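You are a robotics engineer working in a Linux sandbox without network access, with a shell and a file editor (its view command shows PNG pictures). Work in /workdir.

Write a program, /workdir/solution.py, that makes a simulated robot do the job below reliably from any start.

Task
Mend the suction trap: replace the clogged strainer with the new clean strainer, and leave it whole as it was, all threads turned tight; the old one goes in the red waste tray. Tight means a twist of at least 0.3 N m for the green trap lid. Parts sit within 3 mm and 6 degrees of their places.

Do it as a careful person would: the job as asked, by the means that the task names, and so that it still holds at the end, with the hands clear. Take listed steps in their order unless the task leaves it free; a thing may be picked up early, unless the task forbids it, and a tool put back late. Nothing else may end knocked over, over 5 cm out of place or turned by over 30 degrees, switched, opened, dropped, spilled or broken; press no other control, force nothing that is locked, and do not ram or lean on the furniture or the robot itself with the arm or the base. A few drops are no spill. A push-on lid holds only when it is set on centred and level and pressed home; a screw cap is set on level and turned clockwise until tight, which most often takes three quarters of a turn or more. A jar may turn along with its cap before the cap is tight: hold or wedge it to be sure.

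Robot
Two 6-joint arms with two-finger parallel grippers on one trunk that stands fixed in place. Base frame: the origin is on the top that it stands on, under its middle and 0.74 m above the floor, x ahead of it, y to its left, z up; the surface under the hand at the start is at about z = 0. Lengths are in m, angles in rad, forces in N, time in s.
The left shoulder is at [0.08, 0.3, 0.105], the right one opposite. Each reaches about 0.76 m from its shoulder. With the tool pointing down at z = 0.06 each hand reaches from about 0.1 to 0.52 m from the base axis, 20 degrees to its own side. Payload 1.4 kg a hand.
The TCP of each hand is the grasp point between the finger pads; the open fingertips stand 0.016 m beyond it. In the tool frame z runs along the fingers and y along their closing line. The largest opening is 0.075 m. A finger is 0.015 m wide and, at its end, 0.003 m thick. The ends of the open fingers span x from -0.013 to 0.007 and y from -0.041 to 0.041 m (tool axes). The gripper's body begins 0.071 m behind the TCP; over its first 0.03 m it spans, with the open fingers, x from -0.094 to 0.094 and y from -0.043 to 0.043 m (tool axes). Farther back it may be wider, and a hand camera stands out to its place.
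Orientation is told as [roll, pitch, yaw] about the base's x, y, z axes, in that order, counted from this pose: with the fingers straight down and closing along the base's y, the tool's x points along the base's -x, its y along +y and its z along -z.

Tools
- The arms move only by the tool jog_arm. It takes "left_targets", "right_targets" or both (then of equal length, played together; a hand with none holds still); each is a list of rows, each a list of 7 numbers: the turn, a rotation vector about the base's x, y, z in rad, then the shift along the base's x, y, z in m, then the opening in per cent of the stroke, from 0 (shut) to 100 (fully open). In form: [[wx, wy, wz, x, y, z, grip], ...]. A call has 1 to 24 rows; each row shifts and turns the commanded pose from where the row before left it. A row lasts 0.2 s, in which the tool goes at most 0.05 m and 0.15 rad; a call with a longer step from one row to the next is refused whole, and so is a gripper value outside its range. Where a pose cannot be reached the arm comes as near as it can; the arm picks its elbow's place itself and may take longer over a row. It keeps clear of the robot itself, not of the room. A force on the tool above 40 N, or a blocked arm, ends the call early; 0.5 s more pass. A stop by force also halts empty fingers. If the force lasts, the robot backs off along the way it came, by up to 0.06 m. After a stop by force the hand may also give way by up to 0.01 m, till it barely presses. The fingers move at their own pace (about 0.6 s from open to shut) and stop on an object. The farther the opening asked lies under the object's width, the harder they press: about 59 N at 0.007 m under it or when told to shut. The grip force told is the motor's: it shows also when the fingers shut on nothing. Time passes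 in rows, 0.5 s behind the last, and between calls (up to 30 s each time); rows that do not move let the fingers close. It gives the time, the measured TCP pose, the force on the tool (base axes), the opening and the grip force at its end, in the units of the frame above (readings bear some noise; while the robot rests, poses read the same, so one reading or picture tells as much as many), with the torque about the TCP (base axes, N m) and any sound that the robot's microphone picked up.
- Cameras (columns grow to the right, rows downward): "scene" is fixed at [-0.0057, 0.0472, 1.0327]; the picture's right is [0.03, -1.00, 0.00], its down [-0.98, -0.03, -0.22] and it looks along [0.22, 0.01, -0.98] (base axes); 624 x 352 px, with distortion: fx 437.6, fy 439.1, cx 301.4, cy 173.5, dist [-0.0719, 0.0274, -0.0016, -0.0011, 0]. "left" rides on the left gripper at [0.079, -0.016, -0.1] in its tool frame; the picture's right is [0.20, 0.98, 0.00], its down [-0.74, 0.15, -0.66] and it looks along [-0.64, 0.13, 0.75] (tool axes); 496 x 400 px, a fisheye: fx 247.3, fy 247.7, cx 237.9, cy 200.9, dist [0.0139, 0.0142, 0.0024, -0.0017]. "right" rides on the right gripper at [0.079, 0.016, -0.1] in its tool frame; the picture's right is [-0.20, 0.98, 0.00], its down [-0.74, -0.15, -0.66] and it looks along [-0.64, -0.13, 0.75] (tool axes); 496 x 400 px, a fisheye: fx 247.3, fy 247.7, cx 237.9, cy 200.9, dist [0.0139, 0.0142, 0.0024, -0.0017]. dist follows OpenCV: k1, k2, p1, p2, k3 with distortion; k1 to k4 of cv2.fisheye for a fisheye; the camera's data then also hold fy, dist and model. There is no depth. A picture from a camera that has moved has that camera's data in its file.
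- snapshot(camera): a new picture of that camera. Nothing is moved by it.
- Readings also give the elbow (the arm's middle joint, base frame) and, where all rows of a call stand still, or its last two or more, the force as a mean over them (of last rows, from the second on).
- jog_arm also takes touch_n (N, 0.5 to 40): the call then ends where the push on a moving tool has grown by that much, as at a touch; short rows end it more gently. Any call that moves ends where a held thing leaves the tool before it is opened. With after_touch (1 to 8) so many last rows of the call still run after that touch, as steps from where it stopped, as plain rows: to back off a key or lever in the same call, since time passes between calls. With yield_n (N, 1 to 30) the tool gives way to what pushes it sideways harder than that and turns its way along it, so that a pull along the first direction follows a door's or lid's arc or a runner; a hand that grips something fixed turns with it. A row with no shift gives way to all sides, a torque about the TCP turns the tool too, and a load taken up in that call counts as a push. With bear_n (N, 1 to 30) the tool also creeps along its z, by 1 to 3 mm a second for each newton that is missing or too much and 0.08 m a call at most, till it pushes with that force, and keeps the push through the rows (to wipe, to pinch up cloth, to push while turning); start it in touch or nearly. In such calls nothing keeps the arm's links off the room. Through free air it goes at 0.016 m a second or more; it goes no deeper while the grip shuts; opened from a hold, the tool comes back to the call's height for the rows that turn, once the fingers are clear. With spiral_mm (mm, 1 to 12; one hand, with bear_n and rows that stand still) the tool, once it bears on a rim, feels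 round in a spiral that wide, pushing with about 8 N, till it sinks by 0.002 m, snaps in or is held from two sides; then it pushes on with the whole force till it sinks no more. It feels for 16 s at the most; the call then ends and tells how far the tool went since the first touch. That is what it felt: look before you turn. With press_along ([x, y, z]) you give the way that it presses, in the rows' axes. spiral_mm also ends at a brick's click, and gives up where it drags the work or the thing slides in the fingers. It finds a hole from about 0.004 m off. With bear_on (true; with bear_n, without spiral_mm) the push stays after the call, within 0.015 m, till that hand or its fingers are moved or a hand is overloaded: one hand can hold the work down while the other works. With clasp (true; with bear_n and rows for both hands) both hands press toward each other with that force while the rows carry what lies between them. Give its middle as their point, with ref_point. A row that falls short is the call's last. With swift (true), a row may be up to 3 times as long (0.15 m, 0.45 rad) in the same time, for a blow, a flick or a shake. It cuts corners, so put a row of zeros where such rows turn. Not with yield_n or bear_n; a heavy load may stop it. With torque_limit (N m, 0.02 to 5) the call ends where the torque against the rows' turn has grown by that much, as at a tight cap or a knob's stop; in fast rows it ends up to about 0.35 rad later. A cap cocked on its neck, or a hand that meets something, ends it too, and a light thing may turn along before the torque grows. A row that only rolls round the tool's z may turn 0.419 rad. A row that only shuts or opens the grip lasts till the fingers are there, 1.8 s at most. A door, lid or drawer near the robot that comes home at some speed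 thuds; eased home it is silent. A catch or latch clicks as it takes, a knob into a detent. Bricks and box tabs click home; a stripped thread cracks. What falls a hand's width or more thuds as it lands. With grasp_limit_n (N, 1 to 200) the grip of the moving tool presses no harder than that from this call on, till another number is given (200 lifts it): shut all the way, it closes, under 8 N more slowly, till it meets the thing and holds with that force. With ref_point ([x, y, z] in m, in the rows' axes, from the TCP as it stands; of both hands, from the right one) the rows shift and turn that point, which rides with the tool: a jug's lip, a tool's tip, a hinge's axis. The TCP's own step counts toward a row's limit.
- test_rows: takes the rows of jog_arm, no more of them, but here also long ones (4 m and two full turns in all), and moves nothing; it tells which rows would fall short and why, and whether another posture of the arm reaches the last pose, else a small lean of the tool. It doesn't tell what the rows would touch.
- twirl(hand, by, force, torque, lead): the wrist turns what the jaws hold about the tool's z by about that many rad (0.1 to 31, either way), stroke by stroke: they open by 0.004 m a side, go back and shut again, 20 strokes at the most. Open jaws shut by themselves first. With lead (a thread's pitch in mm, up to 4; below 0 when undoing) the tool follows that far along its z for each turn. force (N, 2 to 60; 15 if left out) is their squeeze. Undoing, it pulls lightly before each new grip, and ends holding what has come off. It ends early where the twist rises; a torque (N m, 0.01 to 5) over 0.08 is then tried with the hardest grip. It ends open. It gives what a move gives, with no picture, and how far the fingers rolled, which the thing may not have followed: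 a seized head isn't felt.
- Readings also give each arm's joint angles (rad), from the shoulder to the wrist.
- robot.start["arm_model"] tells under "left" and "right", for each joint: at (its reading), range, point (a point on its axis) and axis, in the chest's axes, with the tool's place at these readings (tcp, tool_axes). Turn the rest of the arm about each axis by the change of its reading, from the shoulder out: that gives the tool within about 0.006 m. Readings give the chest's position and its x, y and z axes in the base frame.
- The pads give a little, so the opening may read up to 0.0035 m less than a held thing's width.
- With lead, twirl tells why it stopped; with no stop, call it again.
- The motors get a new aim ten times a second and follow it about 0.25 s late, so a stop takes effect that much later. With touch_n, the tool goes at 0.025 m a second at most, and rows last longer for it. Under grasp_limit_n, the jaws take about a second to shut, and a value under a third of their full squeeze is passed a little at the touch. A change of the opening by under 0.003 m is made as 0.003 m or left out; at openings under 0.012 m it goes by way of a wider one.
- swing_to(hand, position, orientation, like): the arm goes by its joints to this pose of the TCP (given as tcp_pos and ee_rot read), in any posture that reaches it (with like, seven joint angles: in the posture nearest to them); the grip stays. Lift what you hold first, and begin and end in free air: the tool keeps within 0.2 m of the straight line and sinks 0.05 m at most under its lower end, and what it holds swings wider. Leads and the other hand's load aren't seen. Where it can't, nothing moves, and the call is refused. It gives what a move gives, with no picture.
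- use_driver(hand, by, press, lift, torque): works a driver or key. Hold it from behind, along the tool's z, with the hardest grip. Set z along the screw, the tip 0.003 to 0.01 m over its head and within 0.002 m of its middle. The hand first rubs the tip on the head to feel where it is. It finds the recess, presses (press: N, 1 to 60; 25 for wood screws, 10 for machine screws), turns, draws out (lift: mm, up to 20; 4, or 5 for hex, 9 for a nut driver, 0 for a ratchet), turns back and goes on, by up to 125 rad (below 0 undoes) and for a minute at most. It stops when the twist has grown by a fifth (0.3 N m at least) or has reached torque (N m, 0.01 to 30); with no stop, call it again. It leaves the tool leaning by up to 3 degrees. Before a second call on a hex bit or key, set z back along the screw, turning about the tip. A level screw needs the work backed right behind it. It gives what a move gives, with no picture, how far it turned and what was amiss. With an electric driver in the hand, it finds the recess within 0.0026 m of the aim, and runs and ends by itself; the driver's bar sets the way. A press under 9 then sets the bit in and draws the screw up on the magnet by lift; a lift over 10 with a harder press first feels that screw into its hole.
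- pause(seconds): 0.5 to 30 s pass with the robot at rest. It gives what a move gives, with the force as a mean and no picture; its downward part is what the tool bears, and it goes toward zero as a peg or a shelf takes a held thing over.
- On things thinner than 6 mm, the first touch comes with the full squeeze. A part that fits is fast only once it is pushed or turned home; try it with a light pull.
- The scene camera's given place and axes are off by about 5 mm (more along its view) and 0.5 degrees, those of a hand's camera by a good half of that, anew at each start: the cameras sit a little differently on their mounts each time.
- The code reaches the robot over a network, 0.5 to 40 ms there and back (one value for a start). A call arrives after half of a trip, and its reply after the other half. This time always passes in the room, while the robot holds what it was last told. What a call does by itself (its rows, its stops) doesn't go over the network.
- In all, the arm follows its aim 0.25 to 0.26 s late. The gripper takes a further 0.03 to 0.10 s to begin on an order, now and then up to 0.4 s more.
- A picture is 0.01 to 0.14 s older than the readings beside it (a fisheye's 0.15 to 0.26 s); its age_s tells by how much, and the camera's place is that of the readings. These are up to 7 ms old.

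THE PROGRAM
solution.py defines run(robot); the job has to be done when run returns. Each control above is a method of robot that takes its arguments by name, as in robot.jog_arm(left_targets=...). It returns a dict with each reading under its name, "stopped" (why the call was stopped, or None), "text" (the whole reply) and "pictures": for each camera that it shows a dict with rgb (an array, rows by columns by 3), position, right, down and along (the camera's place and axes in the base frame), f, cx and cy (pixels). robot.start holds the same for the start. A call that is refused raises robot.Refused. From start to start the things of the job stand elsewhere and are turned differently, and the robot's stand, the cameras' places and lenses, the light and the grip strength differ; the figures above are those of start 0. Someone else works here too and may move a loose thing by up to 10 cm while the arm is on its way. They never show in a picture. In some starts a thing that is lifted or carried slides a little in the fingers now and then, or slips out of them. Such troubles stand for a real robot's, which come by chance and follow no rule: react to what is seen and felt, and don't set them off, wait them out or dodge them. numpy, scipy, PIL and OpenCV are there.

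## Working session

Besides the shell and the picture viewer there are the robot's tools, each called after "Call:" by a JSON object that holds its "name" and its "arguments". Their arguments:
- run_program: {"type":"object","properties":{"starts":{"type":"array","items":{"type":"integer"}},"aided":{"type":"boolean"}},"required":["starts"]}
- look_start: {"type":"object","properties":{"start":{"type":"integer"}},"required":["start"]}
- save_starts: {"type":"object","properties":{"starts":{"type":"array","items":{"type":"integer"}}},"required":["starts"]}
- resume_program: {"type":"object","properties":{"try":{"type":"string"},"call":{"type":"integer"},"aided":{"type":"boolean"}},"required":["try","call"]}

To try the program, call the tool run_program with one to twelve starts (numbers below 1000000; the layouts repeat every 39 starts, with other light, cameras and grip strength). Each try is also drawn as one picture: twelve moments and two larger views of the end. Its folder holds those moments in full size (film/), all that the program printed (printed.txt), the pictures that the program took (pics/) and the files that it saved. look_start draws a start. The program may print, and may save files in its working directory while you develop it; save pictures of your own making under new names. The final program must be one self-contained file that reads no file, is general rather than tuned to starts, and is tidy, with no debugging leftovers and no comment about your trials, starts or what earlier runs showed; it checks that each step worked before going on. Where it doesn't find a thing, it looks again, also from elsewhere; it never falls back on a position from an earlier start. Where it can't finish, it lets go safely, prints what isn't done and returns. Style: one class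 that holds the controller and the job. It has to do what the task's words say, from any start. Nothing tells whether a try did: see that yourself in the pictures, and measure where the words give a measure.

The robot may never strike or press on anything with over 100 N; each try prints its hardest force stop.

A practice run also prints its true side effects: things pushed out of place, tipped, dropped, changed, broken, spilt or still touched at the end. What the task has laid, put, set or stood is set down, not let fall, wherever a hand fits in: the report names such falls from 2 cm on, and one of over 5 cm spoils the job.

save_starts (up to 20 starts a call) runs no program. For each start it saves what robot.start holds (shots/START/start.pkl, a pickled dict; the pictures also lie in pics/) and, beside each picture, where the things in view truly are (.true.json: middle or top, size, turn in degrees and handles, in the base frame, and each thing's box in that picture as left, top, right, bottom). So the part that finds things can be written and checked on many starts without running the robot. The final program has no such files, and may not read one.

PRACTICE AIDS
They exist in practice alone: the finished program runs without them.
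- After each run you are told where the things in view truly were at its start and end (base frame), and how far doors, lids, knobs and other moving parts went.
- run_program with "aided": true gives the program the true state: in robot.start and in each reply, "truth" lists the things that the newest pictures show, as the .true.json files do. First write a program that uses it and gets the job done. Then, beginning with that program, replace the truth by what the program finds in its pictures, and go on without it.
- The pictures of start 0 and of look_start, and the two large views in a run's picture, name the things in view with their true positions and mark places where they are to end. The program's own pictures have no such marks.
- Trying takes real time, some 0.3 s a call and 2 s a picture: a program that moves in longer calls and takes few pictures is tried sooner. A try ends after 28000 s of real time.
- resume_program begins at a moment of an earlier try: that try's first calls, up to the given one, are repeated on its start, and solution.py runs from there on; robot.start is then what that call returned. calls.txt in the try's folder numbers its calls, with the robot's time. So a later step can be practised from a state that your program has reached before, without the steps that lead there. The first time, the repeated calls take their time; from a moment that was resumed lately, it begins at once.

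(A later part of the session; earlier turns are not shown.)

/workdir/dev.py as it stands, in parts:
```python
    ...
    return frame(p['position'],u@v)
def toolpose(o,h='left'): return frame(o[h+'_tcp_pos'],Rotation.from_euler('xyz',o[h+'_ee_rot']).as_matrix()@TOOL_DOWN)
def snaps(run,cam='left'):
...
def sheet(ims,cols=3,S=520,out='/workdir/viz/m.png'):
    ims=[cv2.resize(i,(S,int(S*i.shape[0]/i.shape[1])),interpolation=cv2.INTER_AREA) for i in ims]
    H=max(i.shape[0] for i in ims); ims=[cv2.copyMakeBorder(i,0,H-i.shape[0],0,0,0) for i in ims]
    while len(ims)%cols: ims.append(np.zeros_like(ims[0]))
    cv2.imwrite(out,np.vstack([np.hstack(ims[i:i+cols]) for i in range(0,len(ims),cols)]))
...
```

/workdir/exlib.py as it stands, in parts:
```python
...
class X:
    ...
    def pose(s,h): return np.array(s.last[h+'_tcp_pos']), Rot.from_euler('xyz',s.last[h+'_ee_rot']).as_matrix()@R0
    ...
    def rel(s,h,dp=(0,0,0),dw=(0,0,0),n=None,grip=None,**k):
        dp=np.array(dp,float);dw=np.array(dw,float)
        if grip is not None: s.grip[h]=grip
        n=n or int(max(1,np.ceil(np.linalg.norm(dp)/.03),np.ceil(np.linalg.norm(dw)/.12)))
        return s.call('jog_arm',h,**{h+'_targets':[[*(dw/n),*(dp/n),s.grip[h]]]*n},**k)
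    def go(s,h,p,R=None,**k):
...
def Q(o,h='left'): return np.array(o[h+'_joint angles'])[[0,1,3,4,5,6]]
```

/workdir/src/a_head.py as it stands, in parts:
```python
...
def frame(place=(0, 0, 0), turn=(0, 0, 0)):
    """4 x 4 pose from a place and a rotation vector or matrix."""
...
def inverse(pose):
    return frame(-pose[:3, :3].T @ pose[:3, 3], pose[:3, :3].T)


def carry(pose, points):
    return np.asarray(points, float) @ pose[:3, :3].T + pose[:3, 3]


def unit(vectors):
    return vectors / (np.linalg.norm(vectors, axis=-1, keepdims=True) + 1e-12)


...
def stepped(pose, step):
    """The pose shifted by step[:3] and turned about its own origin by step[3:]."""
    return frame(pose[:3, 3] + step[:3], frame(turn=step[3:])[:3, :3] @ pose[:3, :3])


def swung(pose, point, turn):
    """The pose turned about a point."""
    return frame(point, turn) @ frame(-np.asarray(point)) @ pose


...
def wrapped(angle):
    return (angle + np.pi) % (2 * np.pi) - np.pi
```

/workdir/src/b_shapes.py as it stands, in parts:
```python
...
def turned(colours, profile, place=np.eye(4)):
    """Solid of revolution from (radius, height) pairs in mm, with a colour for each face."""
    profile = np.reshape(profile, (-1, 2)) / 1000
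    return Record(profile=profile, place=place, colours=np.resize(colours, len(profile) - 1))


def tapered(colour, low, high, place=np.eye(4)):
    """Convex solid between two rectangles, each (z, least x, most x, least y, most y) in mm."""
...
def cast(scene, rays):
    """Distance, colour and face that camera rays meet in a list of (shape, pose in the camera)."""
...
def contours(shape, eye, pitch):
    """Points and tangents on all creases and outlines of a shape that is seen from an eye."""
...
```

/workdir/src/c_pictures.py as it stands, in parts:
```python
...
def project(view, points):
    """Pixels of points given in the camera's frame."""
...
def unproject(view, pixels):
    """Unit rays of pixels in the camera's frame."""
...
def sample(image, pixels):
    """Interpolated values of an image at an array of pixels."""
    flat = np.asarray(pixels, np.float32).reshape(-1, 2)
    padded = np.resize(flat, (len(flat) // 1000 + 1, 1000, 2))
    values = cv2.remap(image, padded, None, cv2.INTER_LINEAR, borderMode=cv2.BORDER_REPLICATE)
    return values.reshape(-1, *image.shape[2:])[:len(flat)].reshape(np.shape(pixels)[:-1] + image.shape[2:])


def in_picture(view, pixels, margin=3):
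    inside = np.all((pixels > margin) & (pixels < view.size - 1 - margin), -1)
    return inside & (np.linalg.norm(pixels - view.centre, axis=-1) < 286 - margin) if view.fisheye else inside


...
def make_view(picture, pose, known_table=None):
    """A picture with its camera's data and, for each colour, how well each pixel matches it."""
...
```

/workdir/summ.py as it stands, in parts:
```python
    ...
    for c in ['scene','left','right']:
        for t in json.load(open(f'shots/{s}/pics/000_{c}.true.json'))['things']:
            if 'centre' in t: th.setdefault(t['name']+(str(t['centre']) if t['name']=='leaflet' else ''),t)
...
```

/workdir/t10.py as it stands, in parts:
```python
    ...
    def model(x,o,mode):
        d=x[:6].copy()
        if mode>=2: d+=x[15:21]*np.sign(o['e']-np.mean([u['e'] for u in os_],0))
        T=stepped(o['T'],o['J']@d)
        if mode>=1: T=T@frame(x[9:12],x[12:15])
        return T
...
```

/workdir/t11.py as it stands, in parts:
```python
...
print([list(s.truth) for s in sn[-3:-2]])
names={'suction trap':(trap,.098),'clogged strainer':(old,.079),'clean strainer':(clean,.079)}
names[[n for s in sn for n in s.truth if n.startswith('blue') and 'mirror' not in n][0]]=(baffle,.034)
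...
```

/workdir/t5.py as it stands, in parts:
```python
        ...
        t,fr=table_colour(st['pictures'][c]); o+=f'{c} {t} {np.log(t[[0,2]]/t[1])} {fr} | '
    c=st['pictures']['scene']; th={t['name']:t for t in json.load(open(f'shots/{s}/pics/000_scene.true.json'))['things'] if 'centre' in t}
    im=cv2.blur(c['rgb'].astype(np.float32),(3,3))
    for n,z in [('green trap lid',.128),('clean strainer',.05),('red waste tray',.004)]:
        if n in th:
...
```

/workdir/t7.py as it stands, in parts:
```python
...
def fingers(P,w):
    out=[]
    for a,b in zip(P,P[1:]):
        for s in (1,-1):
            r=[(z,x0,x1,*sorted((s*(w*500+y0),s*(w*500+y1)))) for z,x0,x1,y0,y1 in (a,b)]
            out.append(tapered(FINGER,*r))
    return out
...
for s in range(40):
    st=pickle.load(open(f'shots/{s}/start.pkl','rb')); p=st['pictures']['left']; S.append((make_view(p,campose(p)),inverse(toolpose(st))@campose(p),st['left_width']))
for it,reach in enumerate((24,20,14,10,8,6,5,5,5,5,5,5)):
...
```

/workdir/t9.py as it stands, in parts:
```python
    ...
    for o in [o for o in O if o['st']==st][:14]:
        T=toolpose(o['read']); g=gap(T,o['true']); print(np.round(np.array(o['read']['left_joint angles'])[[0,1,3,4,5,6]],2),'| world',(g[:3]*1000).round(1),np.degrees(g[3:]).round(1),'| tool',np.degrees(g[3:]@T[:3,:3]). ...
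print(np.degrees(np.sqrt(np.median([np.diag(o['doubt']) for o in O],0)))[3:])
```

```bash
cd /workdir && ls src && cat > src/d_things.py <<'E'


TRAP, TRAY, TABLE = 'suction trap', 'waste tray', 'table'
LID, BAFFLE, OLD, CLEAN = 'green lid', 'blue baffle', 'clogged strainer', 'clean strainer'
THREAD_LEAD = 0.004 / (2 * np.pi)
THREAD_LENGTH = 0.006


def strainer(colours, floor):
    """A strainer: a basket with a stem in its middle."""
    shape = [turned(colours, (0, 0, 28.5, 0, 28.5, 46, 30, 46, 30, 50, 27, 50, 27, floor, 7, floor, 7, 79, 0, 79))]
    return Record(shape=shape, colour=YELLOW, radius=0.03, height=0.079, middle=0.035,
                  handle=0.014, grip=0.071, squeeze=25, seat=0.035, entry=0.098)


# Sizes in m. A part is gripped by a handle of that width with the TCP at the height 'grip' over its
# foot. In the trap its foot rests at the height 'seat'; it is clear of the trap above 'entry'.
THINGS = {
    TRAP: Record(radius=0.04, height=0.098, shape=[
        tapered(SLATE, (7.8, -85, 85, -70, 70), (17.8, -84.8, 84.8, -69.7, 69.7)),
        turned(WHITE, (39.8, 17.8, 39.8, 84, 37.4, 98, 31.7, 98, 31.7, 35, 0, 35)),
        turned(WHITE, (11, 36, 11, 70.7, 0, 70.7), frame((0, 0, 0.0348), (0, np.pi / 2, 0))),
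        turned(WHITE, (11, 36, 11, 70.7, 0, 70.7), frame((0, 0, 0.0628), (0, -np.pi / 2, 0)))]),
    TRAY: Record(colour=RED, radius=0.065, height=0.028, middle=0.016, shape=[
        tapered(RED, (0, -57, 57, -57, 57), (4, -57, 57, -57, 57))] + [
        tapered(RED, (0, 53, 57, -57, 57), (28, 56, 60, -59, 59), frame(turn=(0, 0, k * np.pi / 2)))
        for k in range(4)]),
    LID: Record(shape=[turned(GREEN, (0, 1.8, 44, 1.8, 44, 18.7, 22, 18.7, 22, 43, 0, 43))],
                colour=GREEN, radius=0.044, height=0.043, middle=0.018,
                handle=0.044, grip=0.040, squeeze=40, seat=0.085, entry=0.119),
    BAFFLE: Record(shape=[turned(BLUE, (7.5, 0, 30, 0, 30, 2, 11, 2, 11, 34, 7.5, 34, 7.5, 0))],
                   colour=BLUE, radius=0.03, height=0.034, middle=0.006,
                   handle=0.022, grip=0.024, squeeze=25, seat=0.085, entry=0.114),
    OLD: strainer((MUD, MUD, YELLOW, YELLOW, YELLOW, YELLOW, MUD, YELLOW, YELLOW), 36),
    CLEAN: strainer(YELLOW, 3),
}

FINGER_SECTIONS = ((16, -4.7, 5.6, 0, 2.9), (8.4, -11.6, 5.3, 0, 4.4), (-11, -28.8, 6.2, 0.7, 7.1),
                   (-52.6, -65.6, 5.8, 3.2, 24.5))


def gripper_shape(width):
    """Both fingers at an opening, and a block for all that lies behind them, in the tool's frame."""
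    half = 500 * width
    solids = [tapered(UNSURE, (-52.6, -80, 6, -30 - half, 30 + half), (-110, -80, 25, -80, 80))]
    for side in (1, -1):
        sections = [(z, x0, x1, *sorted(side * (half + y) for y in (y0, y1)))
                    for z, x0, x1, y0, y1 in FINGER_SECTIONS]
        solids += [tapered(FINGER, low, high) for low, high in zip(sections, sections[1:])]
    return solids


def hand_points(width):
    """Points on the fingers, the gripper's body and its camera, in the tool's frame."""
    points = [(x, side * (500 * width + y), z) for z, x0, x1, _, y in FINGER_SECTIONS
              for x in (x0, (x0 + x1) / 2, x1) for side in (1, -1)]
    points += [(x, y, z) for x in (-94, -60, -25, 10) for y in (-50, -17, 17, 50) for z in (-71, -110)]
    points += [(x, y, z) for x, z in ((50, -95), (85, -75), (110, -110)) for y in (-40, 0, 40)]
    return np.array(points) / 1000


def part_points(name):
    """Points on the outside of a part, in its own frame."""
    angle = np.arange(12) * np.pi / 6
    return np.vstack([np.c_[r * np.cos(angle), r * np.sin(angle), z + 0 * angle]
                      for r, z in THINGS[name].shape[0].profile if r > 0.01 or z > 0.07] + [np.zeros(3)])


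# ---------------------------------------------------------------- finding things

def uncertainty(shift, turn, axes=np.eye(3)):
    """Covariance of a pose from its deviations along and about some axes."""
    both = np.kron(np.eye(2), axes)
    return both @ np.diag(np.r_[np.resize(shift, 3), np.resize(turn, 3)] ** 2) @ both.T


def covered(view, scene):
    """Mask of the pixels that the shapes of a scene cover."""
    pixels = np.stack(np.meshgrid(*(np.arange(1.5, n, 4) for n in view.size)), -1)
    colour = cast(scene, unproject(view, pixels).reshape(-1, 3))[1].reshape(pixels.shape[:2])
    mask = cv2.resize((colour != NOTHING).astype(np.uint8), tuple(view.size), interpolation=cv2.INTER_NEAREST)
    return cv2.dilate(mask, np.ones((5, 5))) > 0


def agreement(view, shape, pose, others):
    """How much of a shape is in sight, how well its colours match, and how much table lies around it."""
    pixels = project(view, carry(pose, contours(shape, inverse(pose)[:3, 3], 0.01)[0]))
    low, high = pixels.min(0), pixels.max(0)
    grid = np.stack(np.meshgrid(*np.linspace(low - 0.2 * (high - low), high + 0.2 * (high - low), 40).T), -1)
    grid = grid.reshape(-1, 2)
    rays = unproject(view, grid)
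    depth, colour, _ = cast([(shape, pose)], rays)
    other_depth, other_colour, _ = cast(others, rays)
    own, shown = colour != NOTHING, in_picture(view, grid, 1)
    seen = own & shown & (depth < other_depth) & (other_colour != FINGER)
    match = sum(sample(view.match[c], grid[seen & (colour == c)]).sum() for c in set(colour[seen]))
    around = ~own & shown & (other_colour == NOTHING)
    return Record(sight=seen.sum() / max(own.sum(), 1), match=match / max(seen.sum(), 1),
                  bare=sample(view.bare, grid[around]).mean() if around.sum() > 30 else 1.0)


def examine(view, name, pose, doubt, others, reaches=(14, 8, 4, 3)):
    """Fit a thing from a guess; the result is None unless outline and colours bear it out."""
    shape = THINGS[name].shape
    result = fit(view, shape, pose, doubt, others, reaches)
    if result.share < 0.45 or result.count < 14:
        return None
    result.region = agreement(view, shape, result.pose, others)
    result.score = result.share * result.region.match
    return result if result.region.match > (0.4 if name == OLD else 0.55) else None


def on_level(view, pixels, height):
    """Where the rays of pixels meet a level plane, in the base frame."""
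    rays = unproject(view, pixels) @ view.pose[:3, :3].T
    eye = view.pose[:3, 3]
    return eye + rays * ((height - eye[2]) / np.minimum(rays[..., 2:], -0.05))


def patches(view, name, hidden):
    """Middle pixels of the patches that have a thing's colour and could have its size."""
    thing = THINGS[name]
    mask = ((view.match[thing.colour] > 0.5) & ~hidden).astype(np.uint8)
    _, _, stats, middles = cv2.connectedComponentsWithStats(cv2.morphologyEx(mask, cv2.MORPH_CLOSE, np.ones((5, 5))))
    spots = on_level(view, middles, thing.middle)
    full = np.pi * (thing.radius * view.focal[0] / np.linalg.norm(spots - view.pose[:3, 3], axis=1)) ** 2
    ratio = stats[:, cv2.CC_STAT_AREA] / full
    likely = (ratio > 0.2) & (ratio < 4) & (full > 120) & (spots[:, 0] > -0.1) & (np.hypot(*spots[:, :2].T) < 0.9)
    return [middles[k] for k in np.argsort(np.abs(np.log(ratio))) if k and likely[k]][:6]


def trap_guesses(view, hidden):
    """Likely poses of the trap: a dark plate with table around it and a light or green top above it."""
    x, y = np.mgrid[-1:1:5j, -1:1:5j].reshape(2, -1)
    rim = np.maximum(abs(x), abs(y)) == 1
    plate = np.c_[0.074 * x, 0.059 * y, 0.018 + 0 * x][rim]
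    outside = np.c_[0.1 * x, 0.085 * y, 0.01 + 0 * x][rim]
    ring = np.c_[0.035 * unit(np.c_[x, y][rim]), np.full(16, 0.098)]
    maps = [np.where(hidden, neutral, cv2.blur(image, (3, 3))).astype(np.float32) for image, neutral in (
        (view.match[SLATE], 0.4), (view.bare, 0.4), (np.maximum(view.match[WHITE], view.match[GREEN]), 0.4))]
    spots = np.mgrid[0.05:0.6:0.01, -0.6:0.75:0.01, 0:1].reshape(3, -1).T
    back = inverse(view.pose)

    def score(image, points):
        pixels = project(view, carry(back, spots[:, None] + points))
        return np.where(in_picture(view, pixels), sample(image, pixels), 0.3).mean(1)

    top = score(maps[2], ring)
    keep = (top > 0.45) & (np.linalg.norm(spots - view.pose[:3, 3], axis=1) < (0.55 if view.fisheye else 2))
    spots, top = spots[keep], top[keep]
    if not len(spots):
        return []
    turns = [frame(turn=(0, 0, yaw)) for yaw in np.arange(18) * np.pi / 18]
    scores = np.array([top * score(maps[0], carry(t, plate)) * score(maps[1], carry(t, outside)) for t in turns])
    guesses = []
    while len(guesses) < 3 and scores.max() > 0.1:
        turn, spot = np.unravel_index(scores.argmax(), scores.shape)
        guesses.append(frame(spots[spot]) @ turns[turn])
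        scores[:, np.linalg.norm(spots - spots[spot], axis=1) < 0.04] = 0
    return [pose @ frame(turn=(0, 0, half)) for pose in guesses for half in (0, np.pi)]


# ---------------------------------------------------------------- kinematics

JOINTS = [0, 1, 3, 4, 5, 6]
SQUARE = np.array([0, 0, 1, 1, 1, 0]) * np.pi / 2


def arm_geometry(model, chest):
    """The arm's axes and points in its square posture, where each axis lies along one of the base's."""
    axes, points, motion = [], [], np.eye(4)
    for k, square in zip(JOINTS, SQUARE):
        axis = unit(np.array(model['axis'][k], float))
        axes.append(np.round(motion[:3, :3] @ axis))
        points.append(carry(motion, model['point'][k]) + chest)
        motion = motion @ swung(np.eye(4), model['point'][k], axis * (square - model['at'][k]))
    return Record(axes=np.array(axes), points=np.array(points), limits=np.array(model['range'])[JOINTS],
                  tool=frame(carry(motion, model['tcp']) + chest, TOOL_DOWN),
                  wrist=np.r_[points[5][:2], points[4][2]])


def forward(geometry, joints):
    """The tool's pose and the places of the joints."""
    motion, places = np.eye(4), []
    for axis, point, angle in zip(geometry.axes, geometry.points, joints - SQUARE):
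        places.append(motion[:3, :3] @ point + motion[:3, 3])
        turn = cv2.Rodrigues(axis * angle)[0]
        motion = motion @ frame(point - turn @ point, turn)
    return motion @ geometry.tool, np.array(places)


def backward(geometry, pose):
    """The joint angles for a tool pose with the elbow up; None where the arm is too short."""
    base, shoulder, elbow, hinge = geometry.points[:4]
    turn = pose[:3, :3] @ TOOL_DOWN
    wrist = pose[:3, 3] + turn @ (geometry.wrist - geometry.tool[:3, 3]) - base
    heading = np.arctan2(wrist[1], wrist[0])
    turn = frame(turn=(0, 0, -heading))[:3, :3] @ turn
    pitch, side, roll = np.arctan2(turn[0, 2], turn[2, 2]), -np.arcsin(turn[1, 2]), np.arctan2(turn[1, 0], turn[1, 1])
    span = (np.array([np.hypot(*wrist[:2]), 0, wrist[2]]) + base - shoulder
            - carry(frame(turn=(0, pitch, 0)), geometry.wrist - hinge))
    (upper, upper_angle), (fore, fore_angle), (whole, whole_angle) = (
        (np.hypot(v[0], v[2]), np.arctan2(v[0], v[2])) for v in (elbow - shoulder, hinge - elbow, span))
    cos = (whole ** 2 - upper ** 2 - fore ** 2) / (2 * upper * fore)
    if abs(cos) > 0.97:
        return None
    bend = np.arccos(cos)
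    lift = whole_angle - np.arctan2(fore * np.sin(bend), upper + fore * cos)
    second, third = lift - upper_angle, upper_angle + bend - fore_angle
    return SQUARE + [heading * geometry.axes[0, 2], second, third, pitch - second - third,
                     side * geometry.axes[4, 0], roll * geometry.axes[5, 2]]


def upright(point, yaw):
    return frame(point, (0, 0, yaw))


def leaning(height, lean):
    """The tool over a part's foot with its fingers pointing down and, by the lean, along the part's x."""
    return frame((0, 0, height), (0, -lean, 0)) @ frame(turn=TOOL_DOWN)


def yaw_of(pose):
    return np.arctan2(pose[1, 0] - pose[0, 1], pose[0, 0] + pose[1, 1])


def tilt_of(pose):
    return np.arccos(np.clip(pose[2, 2], -1, 1))


def raised(pose, height):
    return frame((0, 0, height)) @ pose
E
cat > t12.py <<'E'
from dev import *
from exlib import Kin,Q
st=pickle.load(open('shots/3/start.pkl','rb'))
for h in ('left','right'):
    g=arm_geometry(st['arm_model'][h],np.array(st['chest position'])); q=Q(st,h); T,pl=forward(g,q); print(gap(T,toolpose(st,h))*1000,(backward(g,T)-q)*1000)
    q=q+[.5,.2,.1,-.3,.4,1]; print((backward(g,forward(g,q)[0])-q)*1000)
print(g.points,g.tool[:3,3])
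t=time.time(); [forward(g,q) for _ in range(1000)]; print(time.time()-t); t=time.time(); [backward(g,T) for _ in range(1000)]; print(time.time()-t)
E
python3 t12.py
```

```text
a_head.py
b_shapes.py
c_pictures.py
d_things.py
[ 0.378  -0.2074 -0.2094  0.0525 -0.0423 -0.0628] [-0.0034 -0.      0.0007 -0.0007 -0.     -0.0034]
[-0.0057  0.005   0.0133 -0.0207 -0.     -0.0062]
[ 0.0694 -0.0703  0.0398 -0.7404 -0.5859  2.0015] [-0.1704  0.0005  0.001   0.0003  0.0006 -0.1704]
[-0.1415 -0.031  -0.017  -0.0101  0.0005 -0.153 ]
[[ 0.06   -0.2998  0.0642]
 [ 0.08   -0.2998  0.1051]
 [ 0.08   -0.2998  0.3692]
 [ 0.325  -0.2998  0.4291]
 [ 0.3645 -0.2998  0.3552]
 [ 0.325  -0.2998  0.3198]] [ 0.281  -0.2998  0.1889]
0.08406853675842285
0.046323537826538086
```

```bash
cd /workdir && python3 - <<'E'
import re
p='src/d_things.py'; s=open(p).read()
s=s.replace('''def examine(view, name, pose, doubt, others, reaches=(14, 8, 4, 3)):
    """Fit a thing from a guess; the result is None unless outline and colours bear it out."""
    shape = THINGS[name].shape
''','''def examine(view, shape, pose, doubt, others, reaches=(14, 8, 4, 3)):
    """Fit a shape from a guess; the result is None unless outline and colours bear it out."""
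''').replace("(0.4 if name == OLD else 0.55)","0.5")
s+='''

def moved(shape, pose):
    return [Record(**{**vars(solid), 'place': pose @ solid.place}) for solid in shape]


def rod(start, end, radius):
    """Stand-in for a link of an arm that may hide things."""
    length, radius = 1000 * np.linalg.norm(end - start), 1000 * radius
    return turned(UNSURE, (0, -radius, radius, -radius, radius, length + radius, 0, length + radius),
                  frame(start, arc(UP, unit(end - start))))


def distance_to_segment(points, start, end):
    share = np.clip((points - start) @ (end - start) / (np.sum((end - start) ** 2) + 1e-12), 0, 1)
    return np.linalg.norm(points - start - share[..., None] * (end - start), axis=-1)


def camera_pose(picture):
    left, _, right = np.linalg.svd(np.array([picture['right'], picture['down'], picture['along']], float).T)
    return frame(picture['position'], left @ right)
'''
open(p,'w').write(s)
E
cat > src/f_control.py <<'E'


# ---------------------------------------------------------------- the controller and the job

CELL = 0.005
CELLS = np.stack(np.meshgrid(np.arange(-0.2, 0.8, CELL), np.arange(-0.9, 0.9, CELL), indexing='ij'), -1)
FRICTION = np.array([0.007, 0.018, 0.018, 0.013, 0.012, 0.010])
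BACKLASH = np.array([0.0025, 0.0015, 0.0008, 0.0003, 0.002, 0.0005])
LEANS = np.radians([0, 6, 12, 18, 24, 30, 36])
STROKE = 0.075
TIGHT = 0.55


class TrapMender:
    """Keeps track of the arms and the things, moves the arms, and does the job with them.

    A step that has not worked raises RuntimeError; the step above it looks again and tries anew."""

    def __init__(self, robot):
        self.robot = robot
        self.arms = [self.new_arm(side) for side in ('left', 'right')]
        self.read(robot.start)
        self.standing = {}
        self.fitted = {name: frame((0, 0, THINGS[name].seat)) for name in (OLD, BAFFLE, LID)}
        self.seen_bare = np.zeros(CELLS.shape[:2], bool)
        self.table_colours = {}

    # ------------------------------------------------------------ the arms' state

    def new_arm(self, side):
        """What is known of an arm. Its 'errors' are 6 joint offsets, 6 of the camera's mount, and the trap's place."""
        start = self.robot.start
        read = frame(start[side + '_tcp_pos'],
                     Rotation.from_euler('xyz', start[side + '_ee_rot']).as_matrix() @ TOOL_DOWN)
        deviations = [0.03, 0.012, 0.012, 0.04, 0.03, 0.04] + [0.003] * 3 + [0.004] * 3 + [0.1, 0.1, 1]
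        return Record(side=side, geometry=arm_geometry(start['arm_model'][side], np.array(start['chest position'])),
                      mount=inverse(read) @ camera_pose(start['pictures'][side]),
                      errors=np.zeros(15), doubt=np.diag(deviations) ** 2, calibrated=False, mounted=0,
                      command=read, in_step=False, heading=np.zeros(6),
                      lag=np.c_[np.zeros(6), FRICTION], lag_doubt=np.tile(np.diag([0.008, 0.004]) ** 2, (6, 1, 1)),
                      opening=100.0, load=None, hold=None)

    def read(self, reply):
        for arm in self.arms:
            arm.joints = np.array(reply[arm.side + '_joint angles'], float)[JOINTS]
            arm.width = float(reply[arm.side + '_width'])
            arm.twist = float(reply[arm.side + '_moment'][2])

    def tool(self, arm, errors=None):
        """Where the tool truly is."""
        errors = arm.errors if errors is None else errors
        return forward(arm.geometry, arm.joints + errors[:6] - BACKLASH * arm.heading)[0]

    def camera(self, arm, errors=None):
        errors = arm.errors if errors is None else errors
        return self.tool(arm, errors) @ stepped(arm.mount, errors[6:12])

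    def solve(self, arm, pose, margin=0.04):
        """The true joint angles for a tool pose, or None if it is out of reach."""
        joints = backward(arm.geometry, pose)
        return joints if joints is not None and self.joint_margin(arm, joints) > margin else None

    def joint_margin(self, arm, joints):
        low, high = arm.geometry.limits.T + arm.errors[:6]
        return min(np.min(joints - low), np.min(high - joints))

    def calibrate(self, arm, predict, seen, doubt):
        """Kalman update of the arm's errors from a pose that its camera has measured."""
        errors = arm.errors
        for _ in range(2):
            expected = predict(errors)
            rates = np.array([gap(expected, predict(errors + step)) for step in 1e-5 * np.eye(15)]).T / 1e-5
            gain = arm.doubt @ rates.T @ np.linalg.inv(rates @ arm.doubt @ rates.T + doubt)
            errors = arm.errors + gain @ (gap(expected, seen) + rates @ (errors - arm.errors))
        arm.errors, arm.doubt = errors, arm.doubt - gain @ rates @ arm.doubt

    # ------------------------------------------------------------ moving

    def send(self, arm, rows, **options):
        """Play rows of (shift, turn), and tell whether they ran to their end."""
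        for first in range(0, len(rows), 24):
            targets = [[*map(float, row[3:]), *map(float, row[:3]), arm.opening] for row in rows[first:first + 24]]
            reply = self.robot.jog_arm(**{arm.side + '_targets': targets}, **options)
            self.read(reply)
            if reply['stopped']:
                arm.in_step = False
                arm.command = forward(arm.geometry, arm.joints + arm.lag[:, 0])[0]
                return False
            for row in rows[first:first + 24]:
                arm.command = stepped(arm.command, row)
        return True

    def get_in_step(self, arm):
        """Make the commanded pose known again, which it isn't at first and after a stop."""
        pose = forward(arm.geometry, np.clip(arm.joints + arm.lag[:, 0], *(arm.geometry.limits + [0.01, -0.01]).T))[0]
        angles = Rotation.from_matrix(pose[:3, :3] @ TOOL_DOWN).as_euler('xyz')
        try:
            self.read(self.robot.swing_to(hand=arm.side, position=pose[:3, 3].tolist(), orientation=angles.tolist()))
        except self.robot.Refused:
            return
        arm.command, arm.in_step = pose, True

    def play(self, arm, path, pace=1.0, free=True):
        """Follow true joint angles, leading each joint by as much as its friction makes it lag."""
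        path = np.array([arm.joints + arm.errors[:6] - BACKLASH * arm.heading, *path])
        poses = [forward(arm.geometry, joints)[0] for joints in path]
        effort = np.cumsum([0] + [1e-6 + self.row_share(gap(a, b)) for a, b in zip(poses, poses[1:])])
        count = int(effort[-1] * 2.0 / pace) + 1
        marks = effort[-1] * np.sin(np.linspace(0, np.pi / 2, count + 1)[1:])
        command, rows, anchor, push = arm.command, [], path[0].copy(), np.zeros(6)
        for joints in np.array([np.interp(marks, effort, angles) for angles in path.T]).T:
            going = np.abs(joints - anchor) > 0.0015
            push[going], anchor[going] = np.sign(joints - anchor)[going], joints[going]
            arm.heading = np.where(push, push, arm.heading)
            aim = joints - arm.errors[:6] + BACKLASH * arm.heading + arm.lag[:, 0] + push * arm.lag[:, 1]
            aim = np.clip(aim, *(arm.geometry.limits + [0.003, -0.003]).T)
            target = forward(arm.geometry, aim)[0]
            step = gap(command, target)
            pieces = int(self.row_share(step)) + 1
            rows += [step / pieces] * pieces
            command = target
        if not self.send(arm, rows + [np.zeros(6)] * 2):
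            raise RuntimeError(f'the {arm.side} arm was stopped')
        if free:
            self.learn_lag(arm, aim - arm.joints, push, np.abs(path - path[0]).max())

    @staticmethod
    def row_share(step):
        return max(np.linalg.norm(step[:3]) / 0.048, np.linalg.norm(step[3:]) / 0.145)

    @staticmethod
    def learn_lag(arm, lag, push, travel):
        """Kalman update of each moved joint's sag and friction."""
        arm.lag_doubt += np.diag([0.0012 + 0.004 * min(travel, 1), 0.001]) ** 2
        for k in np.flatnonzero(push):
            rates = np.array([1, push[k]])
            gain = arm.lag_doubt[k] @ rates / (rates @ arm.lag_doubt[k] @ rates + 0.0015 ** 2)
            arm.lag[k] += gain * np.clip(lag[k] - rates @ arm.lag[k], -0.02, 0.02)
            arm.lag_doubt[k] -= np.outer(gain, rates @ arm.lag_doubt[k])
        arm.lag[:, 1] = np.clip(arm.lag[:, 1], 0.3 * FRICTION, 2 * FRICTION)

    def follow(self, arm, poses, pace=0.5, free=True):
        path = [self.solve(arm, pose, 0.0) for pose in poses]
        if any(joints is None for joints in path):
            raise RuntimeError(f'the {arm.side} arm does not reach')
        self.play(arm, path, pace, free)

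    def straight(self, arm, goal, pace=0.3, free=True):
        start = self.tool(arm)
        step = gap(start, goal)
        count = int(5 * self.row_share(step)) + 1
        self.follow(arm, [stepped(start, step * k / count) for k in range(1, count + 1)], pace, free)

    def settle(self, arm, goal, within=0.0008):
        """Go to a near pose in free air, and correct until the tool, or the foot of its load, is there."""
        point = arm.hold[:3, 3] if arm.load else np.zeros(3)
        for _ in range(5):
            pose = self.tool(arm)
            miss = carry(goal, point) - carry(pose, point)
            if np.linalg.norm(miss * [1, 1, 0.6]) < within and np.linalg.norm(gap(pose, goal)[3:]) < 12 * within:
                return
            self.straight(arm, goal)

    def relax(self, arm):
        """Stop pressing on whatever the tool touches."""
        self.play(arm, [arm.joints + arm.errors[:6] - BACKLASH * arm.heading], free=False)

    def set_opening(self, arm, width, **options):
        arm.opening = float(np.clip(100 * width / STROKE, 0, 100))
        for _ in range(3):
            before = arm.width
            self.send(arm, [np.zeros(6)] * 2, **options)
            if abs(arm.width - width) < 0.003 or abs(arm.width - before) < 0.001:
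                break

    # ------------------------------------------------------------ finding a way

    def chart(self, arm, without=()):
        """Heights over the table. What was never seen bare counts as a steep heap of something."""
        heights, explained = np.zeros(CELLS.shape[:2], np.float32), self.seen_bare.copy()
        for name in THINGS:
            pose = self.pose_of(name)
            if pose is None or any(other.load == name for other in self.arms):
                continue
            local = np.abs((CELLS - pose[:2, 3]) @ upright((0, 0, 0), yaw_of(pose))[:2, :2])
            distance, thing = np.linalg.norm(local, axis=2), THINGS[name]
            if name == TRAP:
                parts = [(np.all(local < [0.085, 0.07], 2), 0.018), (np.all(local < [0.071, 0.012], 2), 0.074),
                         (distance < thing.radius, thing.height)]
            elif name == TRAY:
                parts = [(np.all(local < 0.06, 2), thing.height)]
            else:
                points = carry(pose, part_points(name))
                parts = [(distance_to_segment(CELLS, pose[:2, 3], carry(pose, thing.height * UP)[:2]) < thing.radius,
                          points[:, 2].max())]
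            for area, height in parts:
                explained |= cv2.dilate(area.astype(np.uint8), np.ones((9, 9))) > 0
                if name not in without:
                    heights[area] = np.maximum(heights[area], height)
        heights[np.linalg.norm(CELLS, axis=2) < 0.05] = 1
        for other in self.arms:
            from_base = np.linalg.norm(CELLS - other.geometry.points[0, :2], axis=2)
            heights[from_base < 0.05] = 0.13
            explained |= from_base < 0.11
            if other is not arm:
                pose, places = forward(other.geometry, other.joints + other.errors[:6])
                links = [*places, carry(pose, (-0.05, 0, -0.08)), carry(pose, (0.07, 0, -0.1))]
                for start, end in zip(links, links[1:]):
                    heights[distance_to_segment(CELLS, start[:2], end[:2]) < 0.06] = 1
        unknown = CELL * cv2.distanceTransform((~explained).astype(np.uint8), cv2.DIST_L2, 3)
        heights = cv2.dilate(heights, cv2.getStructuringElement(cv2.MORPH_ELLIPSE, (7, 7)))
        return np.maximum(heights, np.minimum(2.7 * unknown, 0.27))

    def clearance(self, arm, joints, heights, points):
        """How far points on the tool, and the wrist, stay off the things and off the arm itself."""
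        pose, places = forward(arm.geometry, joints)
        points = carry(pose, points)
        own = distance_to_segment(points, places[1], places[2]).min() - 0.04
        around = np.array([(0.03, 0, -0.03), (-0.03, 0, -0.03), (0, 0.03, -0.03), (0, -0.03, -0.03)])
        points = np.vstack([points, (places[2:, None] + around).reshape(-1, 3)])
        cells = np.clip(np.round((points[:, :2] - CELLS[0, 0]) / CELL).astype(int), 0, np.array(heights.shape) - 1)
        return min(own, np.min(points[:, 2] - heights[cells[:, 0], cells[:, 1]]))

    def lifted(self, arm, pose, height, pull):
        """Joint angles with the tool raised to a height and drawn in, leaning outward as far as that needs."""
        outward = unit((pose[:3, 3] - arm.geometry.points[0]) * [1, 1, 0])
        for lean in np.arange(0, 0.6, 0.08):
            step = np.r_[max(height - pose[2, 3], 0) * UP - pull * outward, lean * np.cross(outward, UP)]
            joints = self.solve(arm, stepped(pose, step))
            if joints is not None:
                return joints
        return None

    def travel(self, arm, goal):
        """Go through free air to a pose, by the shortest of some ways that clears everything."""
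        if not arm.in_step:
            self.get_in_step(arm)
        start, heights = self.tool(arm), self.chart(arm)
        points = hand_points(arm.width)
        if arm.load:
            points = np.vstack([points, carry(arm.hold, part_points(arm.load))])
        first, last = arm.joints + arm.errors[:6], self.solve(arm, goal, 0.01)
        if last is None:
            raise RuntimeError(f'the {arm.side} arm does not reach')
        ways = [[]]
        for height in (0.09, 0.13, 0.16, 0.18, 0.2, 0.225, 0.25):
            up, down = (self.lifted(arm, pose, height, 0) for pose in (start, goal))
            ways += [[up], [down], [up, down]]
            for pull in (0.06, 0.13):
                inner = [self.lifted(arm, pose, height, pull) for pose in (start, goal)]
                ways += [[up, *inner, down], [inner[0]], [inner[1]]]
        ways = [np.array([first, *way, last]) for way in ways if all(joints is not None for joints in way)]
        best = Record(cost=np.inf)
        for length, k in sorted((np.abs(np.diff(way, axis=0)).max(1).sum(), k) for k, way in enumerate(ways)):
            if length > best.cost:
                break
            path = np.vstack([np.linspace(a, b, int(np.abs(b - a).max() / 0.04) + 2)[1:]
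                              for a, b in zip(ways[k], ways[k][1:])])
            room = np.array([self.clearance(arm, joints, heights, points) for joints in path])
            cost = length + np.sum(np.maximum(0.022 - room, 0) * 15 + np.maximum(0.006 - room, 0) * 200)
            if cost < best.cost:
                best = Record(cost=cost, path=path, room=room)
        self.play(arm, best.path)

    def site(self, arm, name, kind, point):
        """A place where a part is taken or left, with the free way that it needs above it."""
        part = THINGS[name]
        rise = max(part.entry - part.seat + 0.014, 0.045) if kind == TRAP else 0.05
        without = (name, TRAP, *self.fitted) if kind == TRAP else (name, kind)
        return Record(point=np.array(point), rise=rise, heights=self.chart(arm, without))

    def stance(self, arm, hold, site, width):
        """The best yaw, with its cost, for a part that is held so to go down onto a site."""
        radial = np.arctan2(*(site.point - arm.geometry.points[0])[1::-1])
        points, best = hand_points(width), Record(cost=np.inf)
        for turn in sorted(np.radians(np.arange(-120, 121, 15)), key=abs):
            cost, low = 0.15 * turn ** 2, upright(site.point, radial + turn) @ inverse(hold)
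            for pose in (raised(low, site.rise), low):
                joints = self.solve(arm, pose, 0.05) if cost < best.cost else None
                if joints is None:
                    break
                room = self.clearance(arm, joints, site.heights, points[points[:, 2] < -0.02])
                cost += 8 * max(0.12 - self.joint_margin(arm, joints), 0)
                cost += 20 * max(0.025 - room, 0) + 200 * max(0.005 - room, 0)
            else:
                if cost < best.cost:
                    best = Record(cost=cost, yaw=radial + turn, pose=low)
        return best

    def withdraw(self, arm, heading=None):
        """Draw an arm in and up, by default out to its own side."""
        base = arm.geometry.points[0]
        heading = 0.5 * np.sign(base[1]) if heading is None else heading
        self.travel(arm, upright(base * [1, 1, 0], heading) @ frame((0.22, 0, 0)) @ leaning(0.19, 0.22))

    # ------------------------------------------------------------ seeing

    def pose_of(self, name):
        for arm in self.arms:
            if arm.load == name:
                return self.tool(arm) @ arm.hold
        if name in self.fitted:
            return self.standing[TRAP] @ self.fitted[name] if TRAP in self.standing else None
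        return self.standing.get(name)

    def surroundings(self, view, without=()):
        """All that may hide a thing in a picture, as shapes with their poses in the camera."""
        back, scene = inverse(view.pose), []
        for arm in [view.arm] if view.arm else self.arms:
            scene.append((gripper_shape(arm.width), back @ self.tool(arm)))
            if not view.arm:
                places = forward(arm.geometry, arm.joints + arm.errors[:6])[1]
                links = [*places[:4], carry(self.tool(arm), (-0.04, 0, -0.1)), self.camera(arm)[:3, 3]]
                scene.append(([rod(start, end, 0.035) for start, end in zip(links, links[1:])], back))
        for name in THINGS:
            pose = self.pose_of(name)
            if pose is not None and name not in without:
                scene.append((THINGS[name].shape, back @ pose))
        return scene

    def look(self, arm=None):
        """A new picture from an arm's camera or, without an arm, from the scene camera."""
        camera = arm.side if arm else 'scene'
        picture = self.robot.snapshot(camera=camera)['pictures'][camera]
        view = make_view(picture, self.camera(arm) if arm else camera_pose(picture), self.table_colours.get(camera))
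        view.arm = arm
        self.table_colours.setdefault(camera, view.table)
        if arm and arm.mounted < 4 and not arm.load and arm.opening:
            self.check_mount(view)
        spots = np.dstack([CELLS, np.zeros(CELLS.shape[:2])])
        pixels = project(view, carry(inverse(view.pose), spots))
        bare = in_picture(view, pixels) & (sample(cv2.erode(cv2.blur(view.bare, (5, 5)), np.ones((3, 3))), pixels) > 0.7)
        if arm:
            bare &= np.linalg.norm(spots - view.pose[:3, 3], axis=2) < (0.45 if arm.calibrated else 0.25)
        self.seen_bare |= bare
        return view

    def check_mount(self, view):
        """Learn from the fingers in the picture how the camera sits on the hand."""
        arm = view.arm

        def predict(errors):
            return inverse(stepped(arm.mount, errors[6:12]))

        result = fit(view, gripper_shape(arm.width), predict(arm.errors), uncertainty(0.003, 0.005), (), (16, 10, 6, 5))
        if result.share > 0.7:
            self.calibrate(arm, predict, result.pose, result.doubt + uncertainty(0.0004, 0.002))
            arm.mounted += 1
            view.pose = self.camera(arm)

    def blur_of(self, view):
        """How far a camera may be from where it is thought to be: a shift and a turn."""
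        if not view.arm:
            return 0.008, 0.012
        return (0.0025, 0.012) if view.arm.calibrated else (0.008, 0.05)

    def measure(self, view, name, pose, shift, turn, reaches=(14, 8, 4, 3), shape=None, without=()):
        """Fit a thing near a pose in the base frame that is known to within a shift and a turn."""
        back = inverse(view.pose)
        result = examine(view, shape or THINGS[name].shape, back @ pose, uncertainty(shift, turn, back[:3, :3]),
                         self.surroundings(view, (name, *without)), reaches)
        if result:
            result.place = view.pose @ result.pose
        return result

    def see_trap(self, view, with_lid=True):
        """Measure the trap, wherever in the picture it stands, and calibrate the arm on it."""
        shift, turn = self.blur_of(view)
        shape, result = THINGS[TRAP].shape, None
        lid = [LID] if with_lid and LID in self.fitted else []
        if lid:
            shape = shape + moved(THINGS[LID].shape, self.fitted[LID])
        doubt = (0.008, 0.008, 2 * shift), (2 * turn, 2 * turn, 0.08)
        if TRAP in self.standing:
            without = tuple(self.fitted) if lid else ()
            result = self.measure(view, TRAP, self.standing[TRAP], *doubt, (20, 12, 6, 4, 3), shape, without)
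        if not result or result.share < 0.65:
            if not lid:
                shape = shape + [solid for name, pose in self.fitted.items() for solid in moved(THINGS[name].shape, pose)]
            hidden = covered(view, self.surroundings(view, (TRAP, *self.fitted)))
            for guess in trap_guesses(view, hidden):
                other = self.measure(view, TRAP, guess, *doubt, (20, 12, 6, 4, 3), shape, tuple(self.fitted))
                if other and other.region.bare > 0.35 and other.share > (result.share + 0.02 if result else 0.5):
                    result = other
        if not result or result.region.sight < 0.15:
            return False
        known = self.standing.get(TRAP)
        seen = upright(result.place[:3, 3] * [1, 1, 0], yaw_of(result.place))
        if view.arm:
            self.calibrate_on_trap(view, result, seen, known)
        elif known is None or self.differs(known, seen, 0.02, 0.15):
            self.standing[TRAP] = seen
        return True

    @staticmethod
    def differs(pose, other, shift, turn=np.inf):
        step = gap(pose, other)
        return np.linalg.norm(step[:3]) > shift or np.linalg.norm(step[3:]) > turn

    def calibrate_on_trap(self, view, result, seen, known):
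        arm = view.arm

        def trap(errors):
            return upright((*errors[12:14], 0), errors[14])

        shift, turn = self.blur_of(view)
        if known is None or self.differs(known, seen, 2 * shift + 0.015 * (not arm.calibrated), 3 * turn):
            self.forget_trap(arm, seen, 0.05, 0.3)
        elif self.differs(known, trap(arm.errors), 1e-6, 1e-6):
            self.forget_trap(arm, known, 0.007, 0.04)
        arm.doubt += np.diag([0.0007] * 6 + [0] * 6 + [0.0003, 0.0003, 0.002]) ** 2
        self.calibrate(arm, lambda errors: inverse(self.camera(arm, errors)) @ trap(errors), result.pose,
                       result.doubt + uncertainty(0.0004, 0.002))
        arm.calibrated = True
        self.standing[TRAP], view.pose = trap(arm.errors), self.camera(arm)

    @staticmethod
    def forget_trap(arm, pose, shift, turn):
        arm.errors[12:] = *pose[:2, 3], yaw_of(pose)
        arm.doubt[12:], arm.doubt[:, 12:] = 0, 0
        arm.doubt[12:, 12:] = np.diag([shift, shift, turn]) ** 2

    def see(self, view, name):
        """Measure a thing where it should be, else wherever it stands in the picture."""
        if name == TRAP:
            return self.see_trap(view)
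        if name in self.fitted:
            return self.see_trap(view) and (name == LID or self.see_fitted(view, name))
        shift, turn = self.blur_of(view)
        doubt = (0.012, 0.012, shift), (turn, turn, 0.3 if name == TRAY else 0.001)
        results = []
        if name in self.standing:
            results.append(self.measure(view, name, self.standing[name], *doubt))
        if not any(result and result.share > 0.7 for result in results):
            for pixel in patches(view, name, covered(view, self.surroundings(view, (name,)))):
                point = on_level(view, pixel, THINGS[name].middle) * [1, 1, 0]
                for yaw in (0, 0.52, 1.05) if name == TRAY else (0,):
                    result = self.measure(view, name, upright(point, yaw), *doubt, (20, 12, 6, 4, 3))
                    if result and result.region.bare > 0.35:
                        results.append(result)
        results = [result for result in results if result and result.region.sight > 0.25]
        if not results:
            return False
        place = max(results, key=lambda result: result.score).place
        self.standing[name] = upright(place[:3, 3] * [1, 1, view.arm is not None], yaw_of(place))
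        return True

    def see_fitted(self, view, name):
        """Measure how a part sits in the trap."""
        result = self.measure(view, name, self.pose_of(name), (0.002, 0.002, 0.004), (0.03, 0.03, 0.001), (10, 6, 4, 3))
        if result:
            self.fitted[name] = inverse(self.standing[TRAP]) @ result.place
        return bool(result)

    def see_load(self, view):
        """Measure how the held part sits in the fingers."""
        arm = view.arm
        tool, part = self.tool(arm), THINGS[arm.load]
        middle = frame((0, 0, part.grip))
        shape = moved(part.shape, inverse(middle))
        back = inverse(view.pose)
        doubt = uncertainty((0.004, 0.0007, 0.004), (0.015, 0.12, 0.015), (back @ tool)[:3, :3])
        others, best = self.surroundings(view, (arm.load,)), None
        for slide, swing in ((0, 0), (0.008, 0), (0, 0.25), (0, -0.25), (0.008, 0.25), (0.008, -0.25)):
            guess = back @ tool @ frame((0, 0, slide), (0, swing, 0)) @ arm.hold @ middle
            result = examine(view, shape, guess, doubt, others, (16, 10, 6, 4, 3))
            if result and (not best or result.share > best.share + 0.03):
                best = result
            if best and best.share > 0.75:
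                break
        if best:
            arm.hold = inverse(back @ tool) @ best.pose @ inverse(middle)
        return bool(best)

    def find(self, name):
        """Look for a thing from above, and then with either hand from all around."""
        if self.see(self.look(), name):
            return
        for arm in self.arms:
            side = np.sign(arm.geometry.points[0, 1])
            for heading in side * np.array([-0.5, 0.2, 0.9, 1.5, -0.9, 0.5]):
                self.withdraw(arm, heading)
                if self.see(self.look(arm), name) or self.see(self.look(), name):
                    if arm is not self.arms[0]:
                        self.withdraw(arm)
                    return
        raise RuntimeError(f'the {name} is not to be seen')
E
cat > t13.py <<'E'
from dev import *
exec(open('src/f_control.py').read())
class Fake:
    Refused=KeyError
    def __init__(s,st): s.start=st
    def snapshot(s,camera): return s.start
ims=[]
for s in range(39):
    st=pickle.load(open(f'shots/{s}/start.pkl','rb')); m=TrapMender(Fake(st)); t0=time.time()
    tr={t['name']:t for t in json.load(open(f'shots/{s}/pics/000_scene.true.json'))['things'] if 'centre' in t}
    for c in('left','right'): tr.update({t['name']:t for t in json.load(open(f'shots/{s}/pics/000_{c}.true.json'))['things'] if 'centre' in t})
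    out=f'{s:2d}'
    for arm in (None,m.arms[0]):
        v=m.look(arm); out+=' |'; keep=dict(m.standing); m.standing={}
        for n,k in ((TRAP,'suction trap'),(CLEAN,'clean strainer'),(TRAY,'red waste tray')):
            if m.see(v,n):
                e=np.linalg.norm(m.standing[n][:2,3]-tr[k]['centre'][:2])*1000 if k in tr else -1
                out+=' %4.0f'%e+('/%4.0f'%np.degrees(wrapped(yaw_of(m.standing[n])-np.radians(tr[k]['yaw']))) if n==TRAP and k in tr else '')
            else: out+='    -'+('     ' if n==TRAP else '')
        m.standing={**m.standing,**keep}
    m.look(m.arms[1])
    print(out,[a.mounted for a in m.arms],'%.1fs'%(time.time()-t0))
    h=m.chart(m.arms[0]); ims.append(cv2.applyColorMap((np.clip(h/.3,0,1)*255).astype(np.uint8),cv2.COLORMAP_VIRIDIS)[::-1,::-1].copy())
    cv2.putText(ims[-1],str(s),(5,195),0,.7,(0,0,255),2)
sheet(ims[:20],5,320)
E
python3 t13.py
```

```text
 0 |    7/   0    7   14 |    -         5    - [1, 1] 1.9s
 1 |   14/ 179   12   -1 |    -         -    - [1, 0] 2.0s
 2 |    5/   0    5   10 |    -         -    - [1, 1] 2.2s
 3 |    2/   1    4    7 |    -        11    - [1, 1] 1.8s
 4 |   14/-180   16   -1 |   16/  93   13    - [1, 0] 2.1s
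 5 |    5/  -0    7    5 |    -         -    - [1, 1] 2.1s
 6 |   11/  -1   11   12 |    -         -    - [1, 1] 2.1s
 7 |   13/-180   13   10 |    -         5    - [1, 1] 2.2s
 8 |    4/  -0    3    8 |    -         -    - [1, 1] 2.1s
 9 |   16/  -0   16   17 |    -         -    - [1, 1] 2.0s
10 |    3/  -0    -    9 |   23/   1   13    - [1, 1] 2.0s
11 |    9/  -0   12   15 |    -         -    - [1, 1] 2.1s
12 |    8/   0    7   11 |    -         -    - [1, 1] 2.0s
13 |    9/  -0   10   -1 |    -        10    - [1, 1] 1.9s
14 |   10/   1   11    - |    3/   4   10    - [1, 1] 1.8s
15 |   16/   1   14   27 |    -         7    - [1, 1] 1.9s
16 |    -        10    - |   12/   2   17    - [1, 1] 1.7s
17 |    6/   0    4    6 |    -         -    - [1, 1] 2.0s
18 |   12/-180   13    6 |   23/   1   14    - [1, 1] 2.0s
19 |    3/  -0    4    3 |    -        12    - [1, 1] 2.2s
20 |    4/  -0    7    9 |    -         -    - [1, 1] 2.1s
21 |   19/   0   23    - |    -         -    - [1, 1] 1.8s
22 |    7/  -0    6   10 |    -         5    - [1, 1] 2.1s
23 |    9/  -0   12   13 |    -         -    - [1, 0] 1.9s
24 |    2/-179    8    4 |    -         3    - [1, 1] 2.4s
25 |   12/  -0   13    - |    -         5    - [1, 1] 2.2s
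26 |   12/ 179   15    - |    -         -    - [1, 1] 1.7s
27 |    7/  14   15   13 |    -        11    - [1, 1] 2.1s
28 |   21/   1   22   18 |    -         -    - [1, 1] 2.0s
29 |    0/  -0    3    - |    -         -    - [1, 1] 2.0s
30 |    3/ 179    4    3 |    -         -    - [1, 1] 2.0s
31 |    7/   0    9    - |    -         8    - [1, 1] 2.1s
32 |    8/  -0    8   10 |    -         -    - [1, 1] 2.0s
33 |    6/ 179   12    6 |    -         -    - [1, 1] 2.2s
34 |    8/   0    7   11 |    -         2    - [1, 1] 2.1s
35 |   12/   1   15   13 |    -         9    - [1, 1] 1.9s
36 |   10/-180    -    - |    -         -    - [1, 1] 2.2s
37 |    9/  -0   15   17 |    -         -    - [1, 1] 2.1s
38 |    1/   0    1    1 |    -         -    - [1, 1] 2.1s
```

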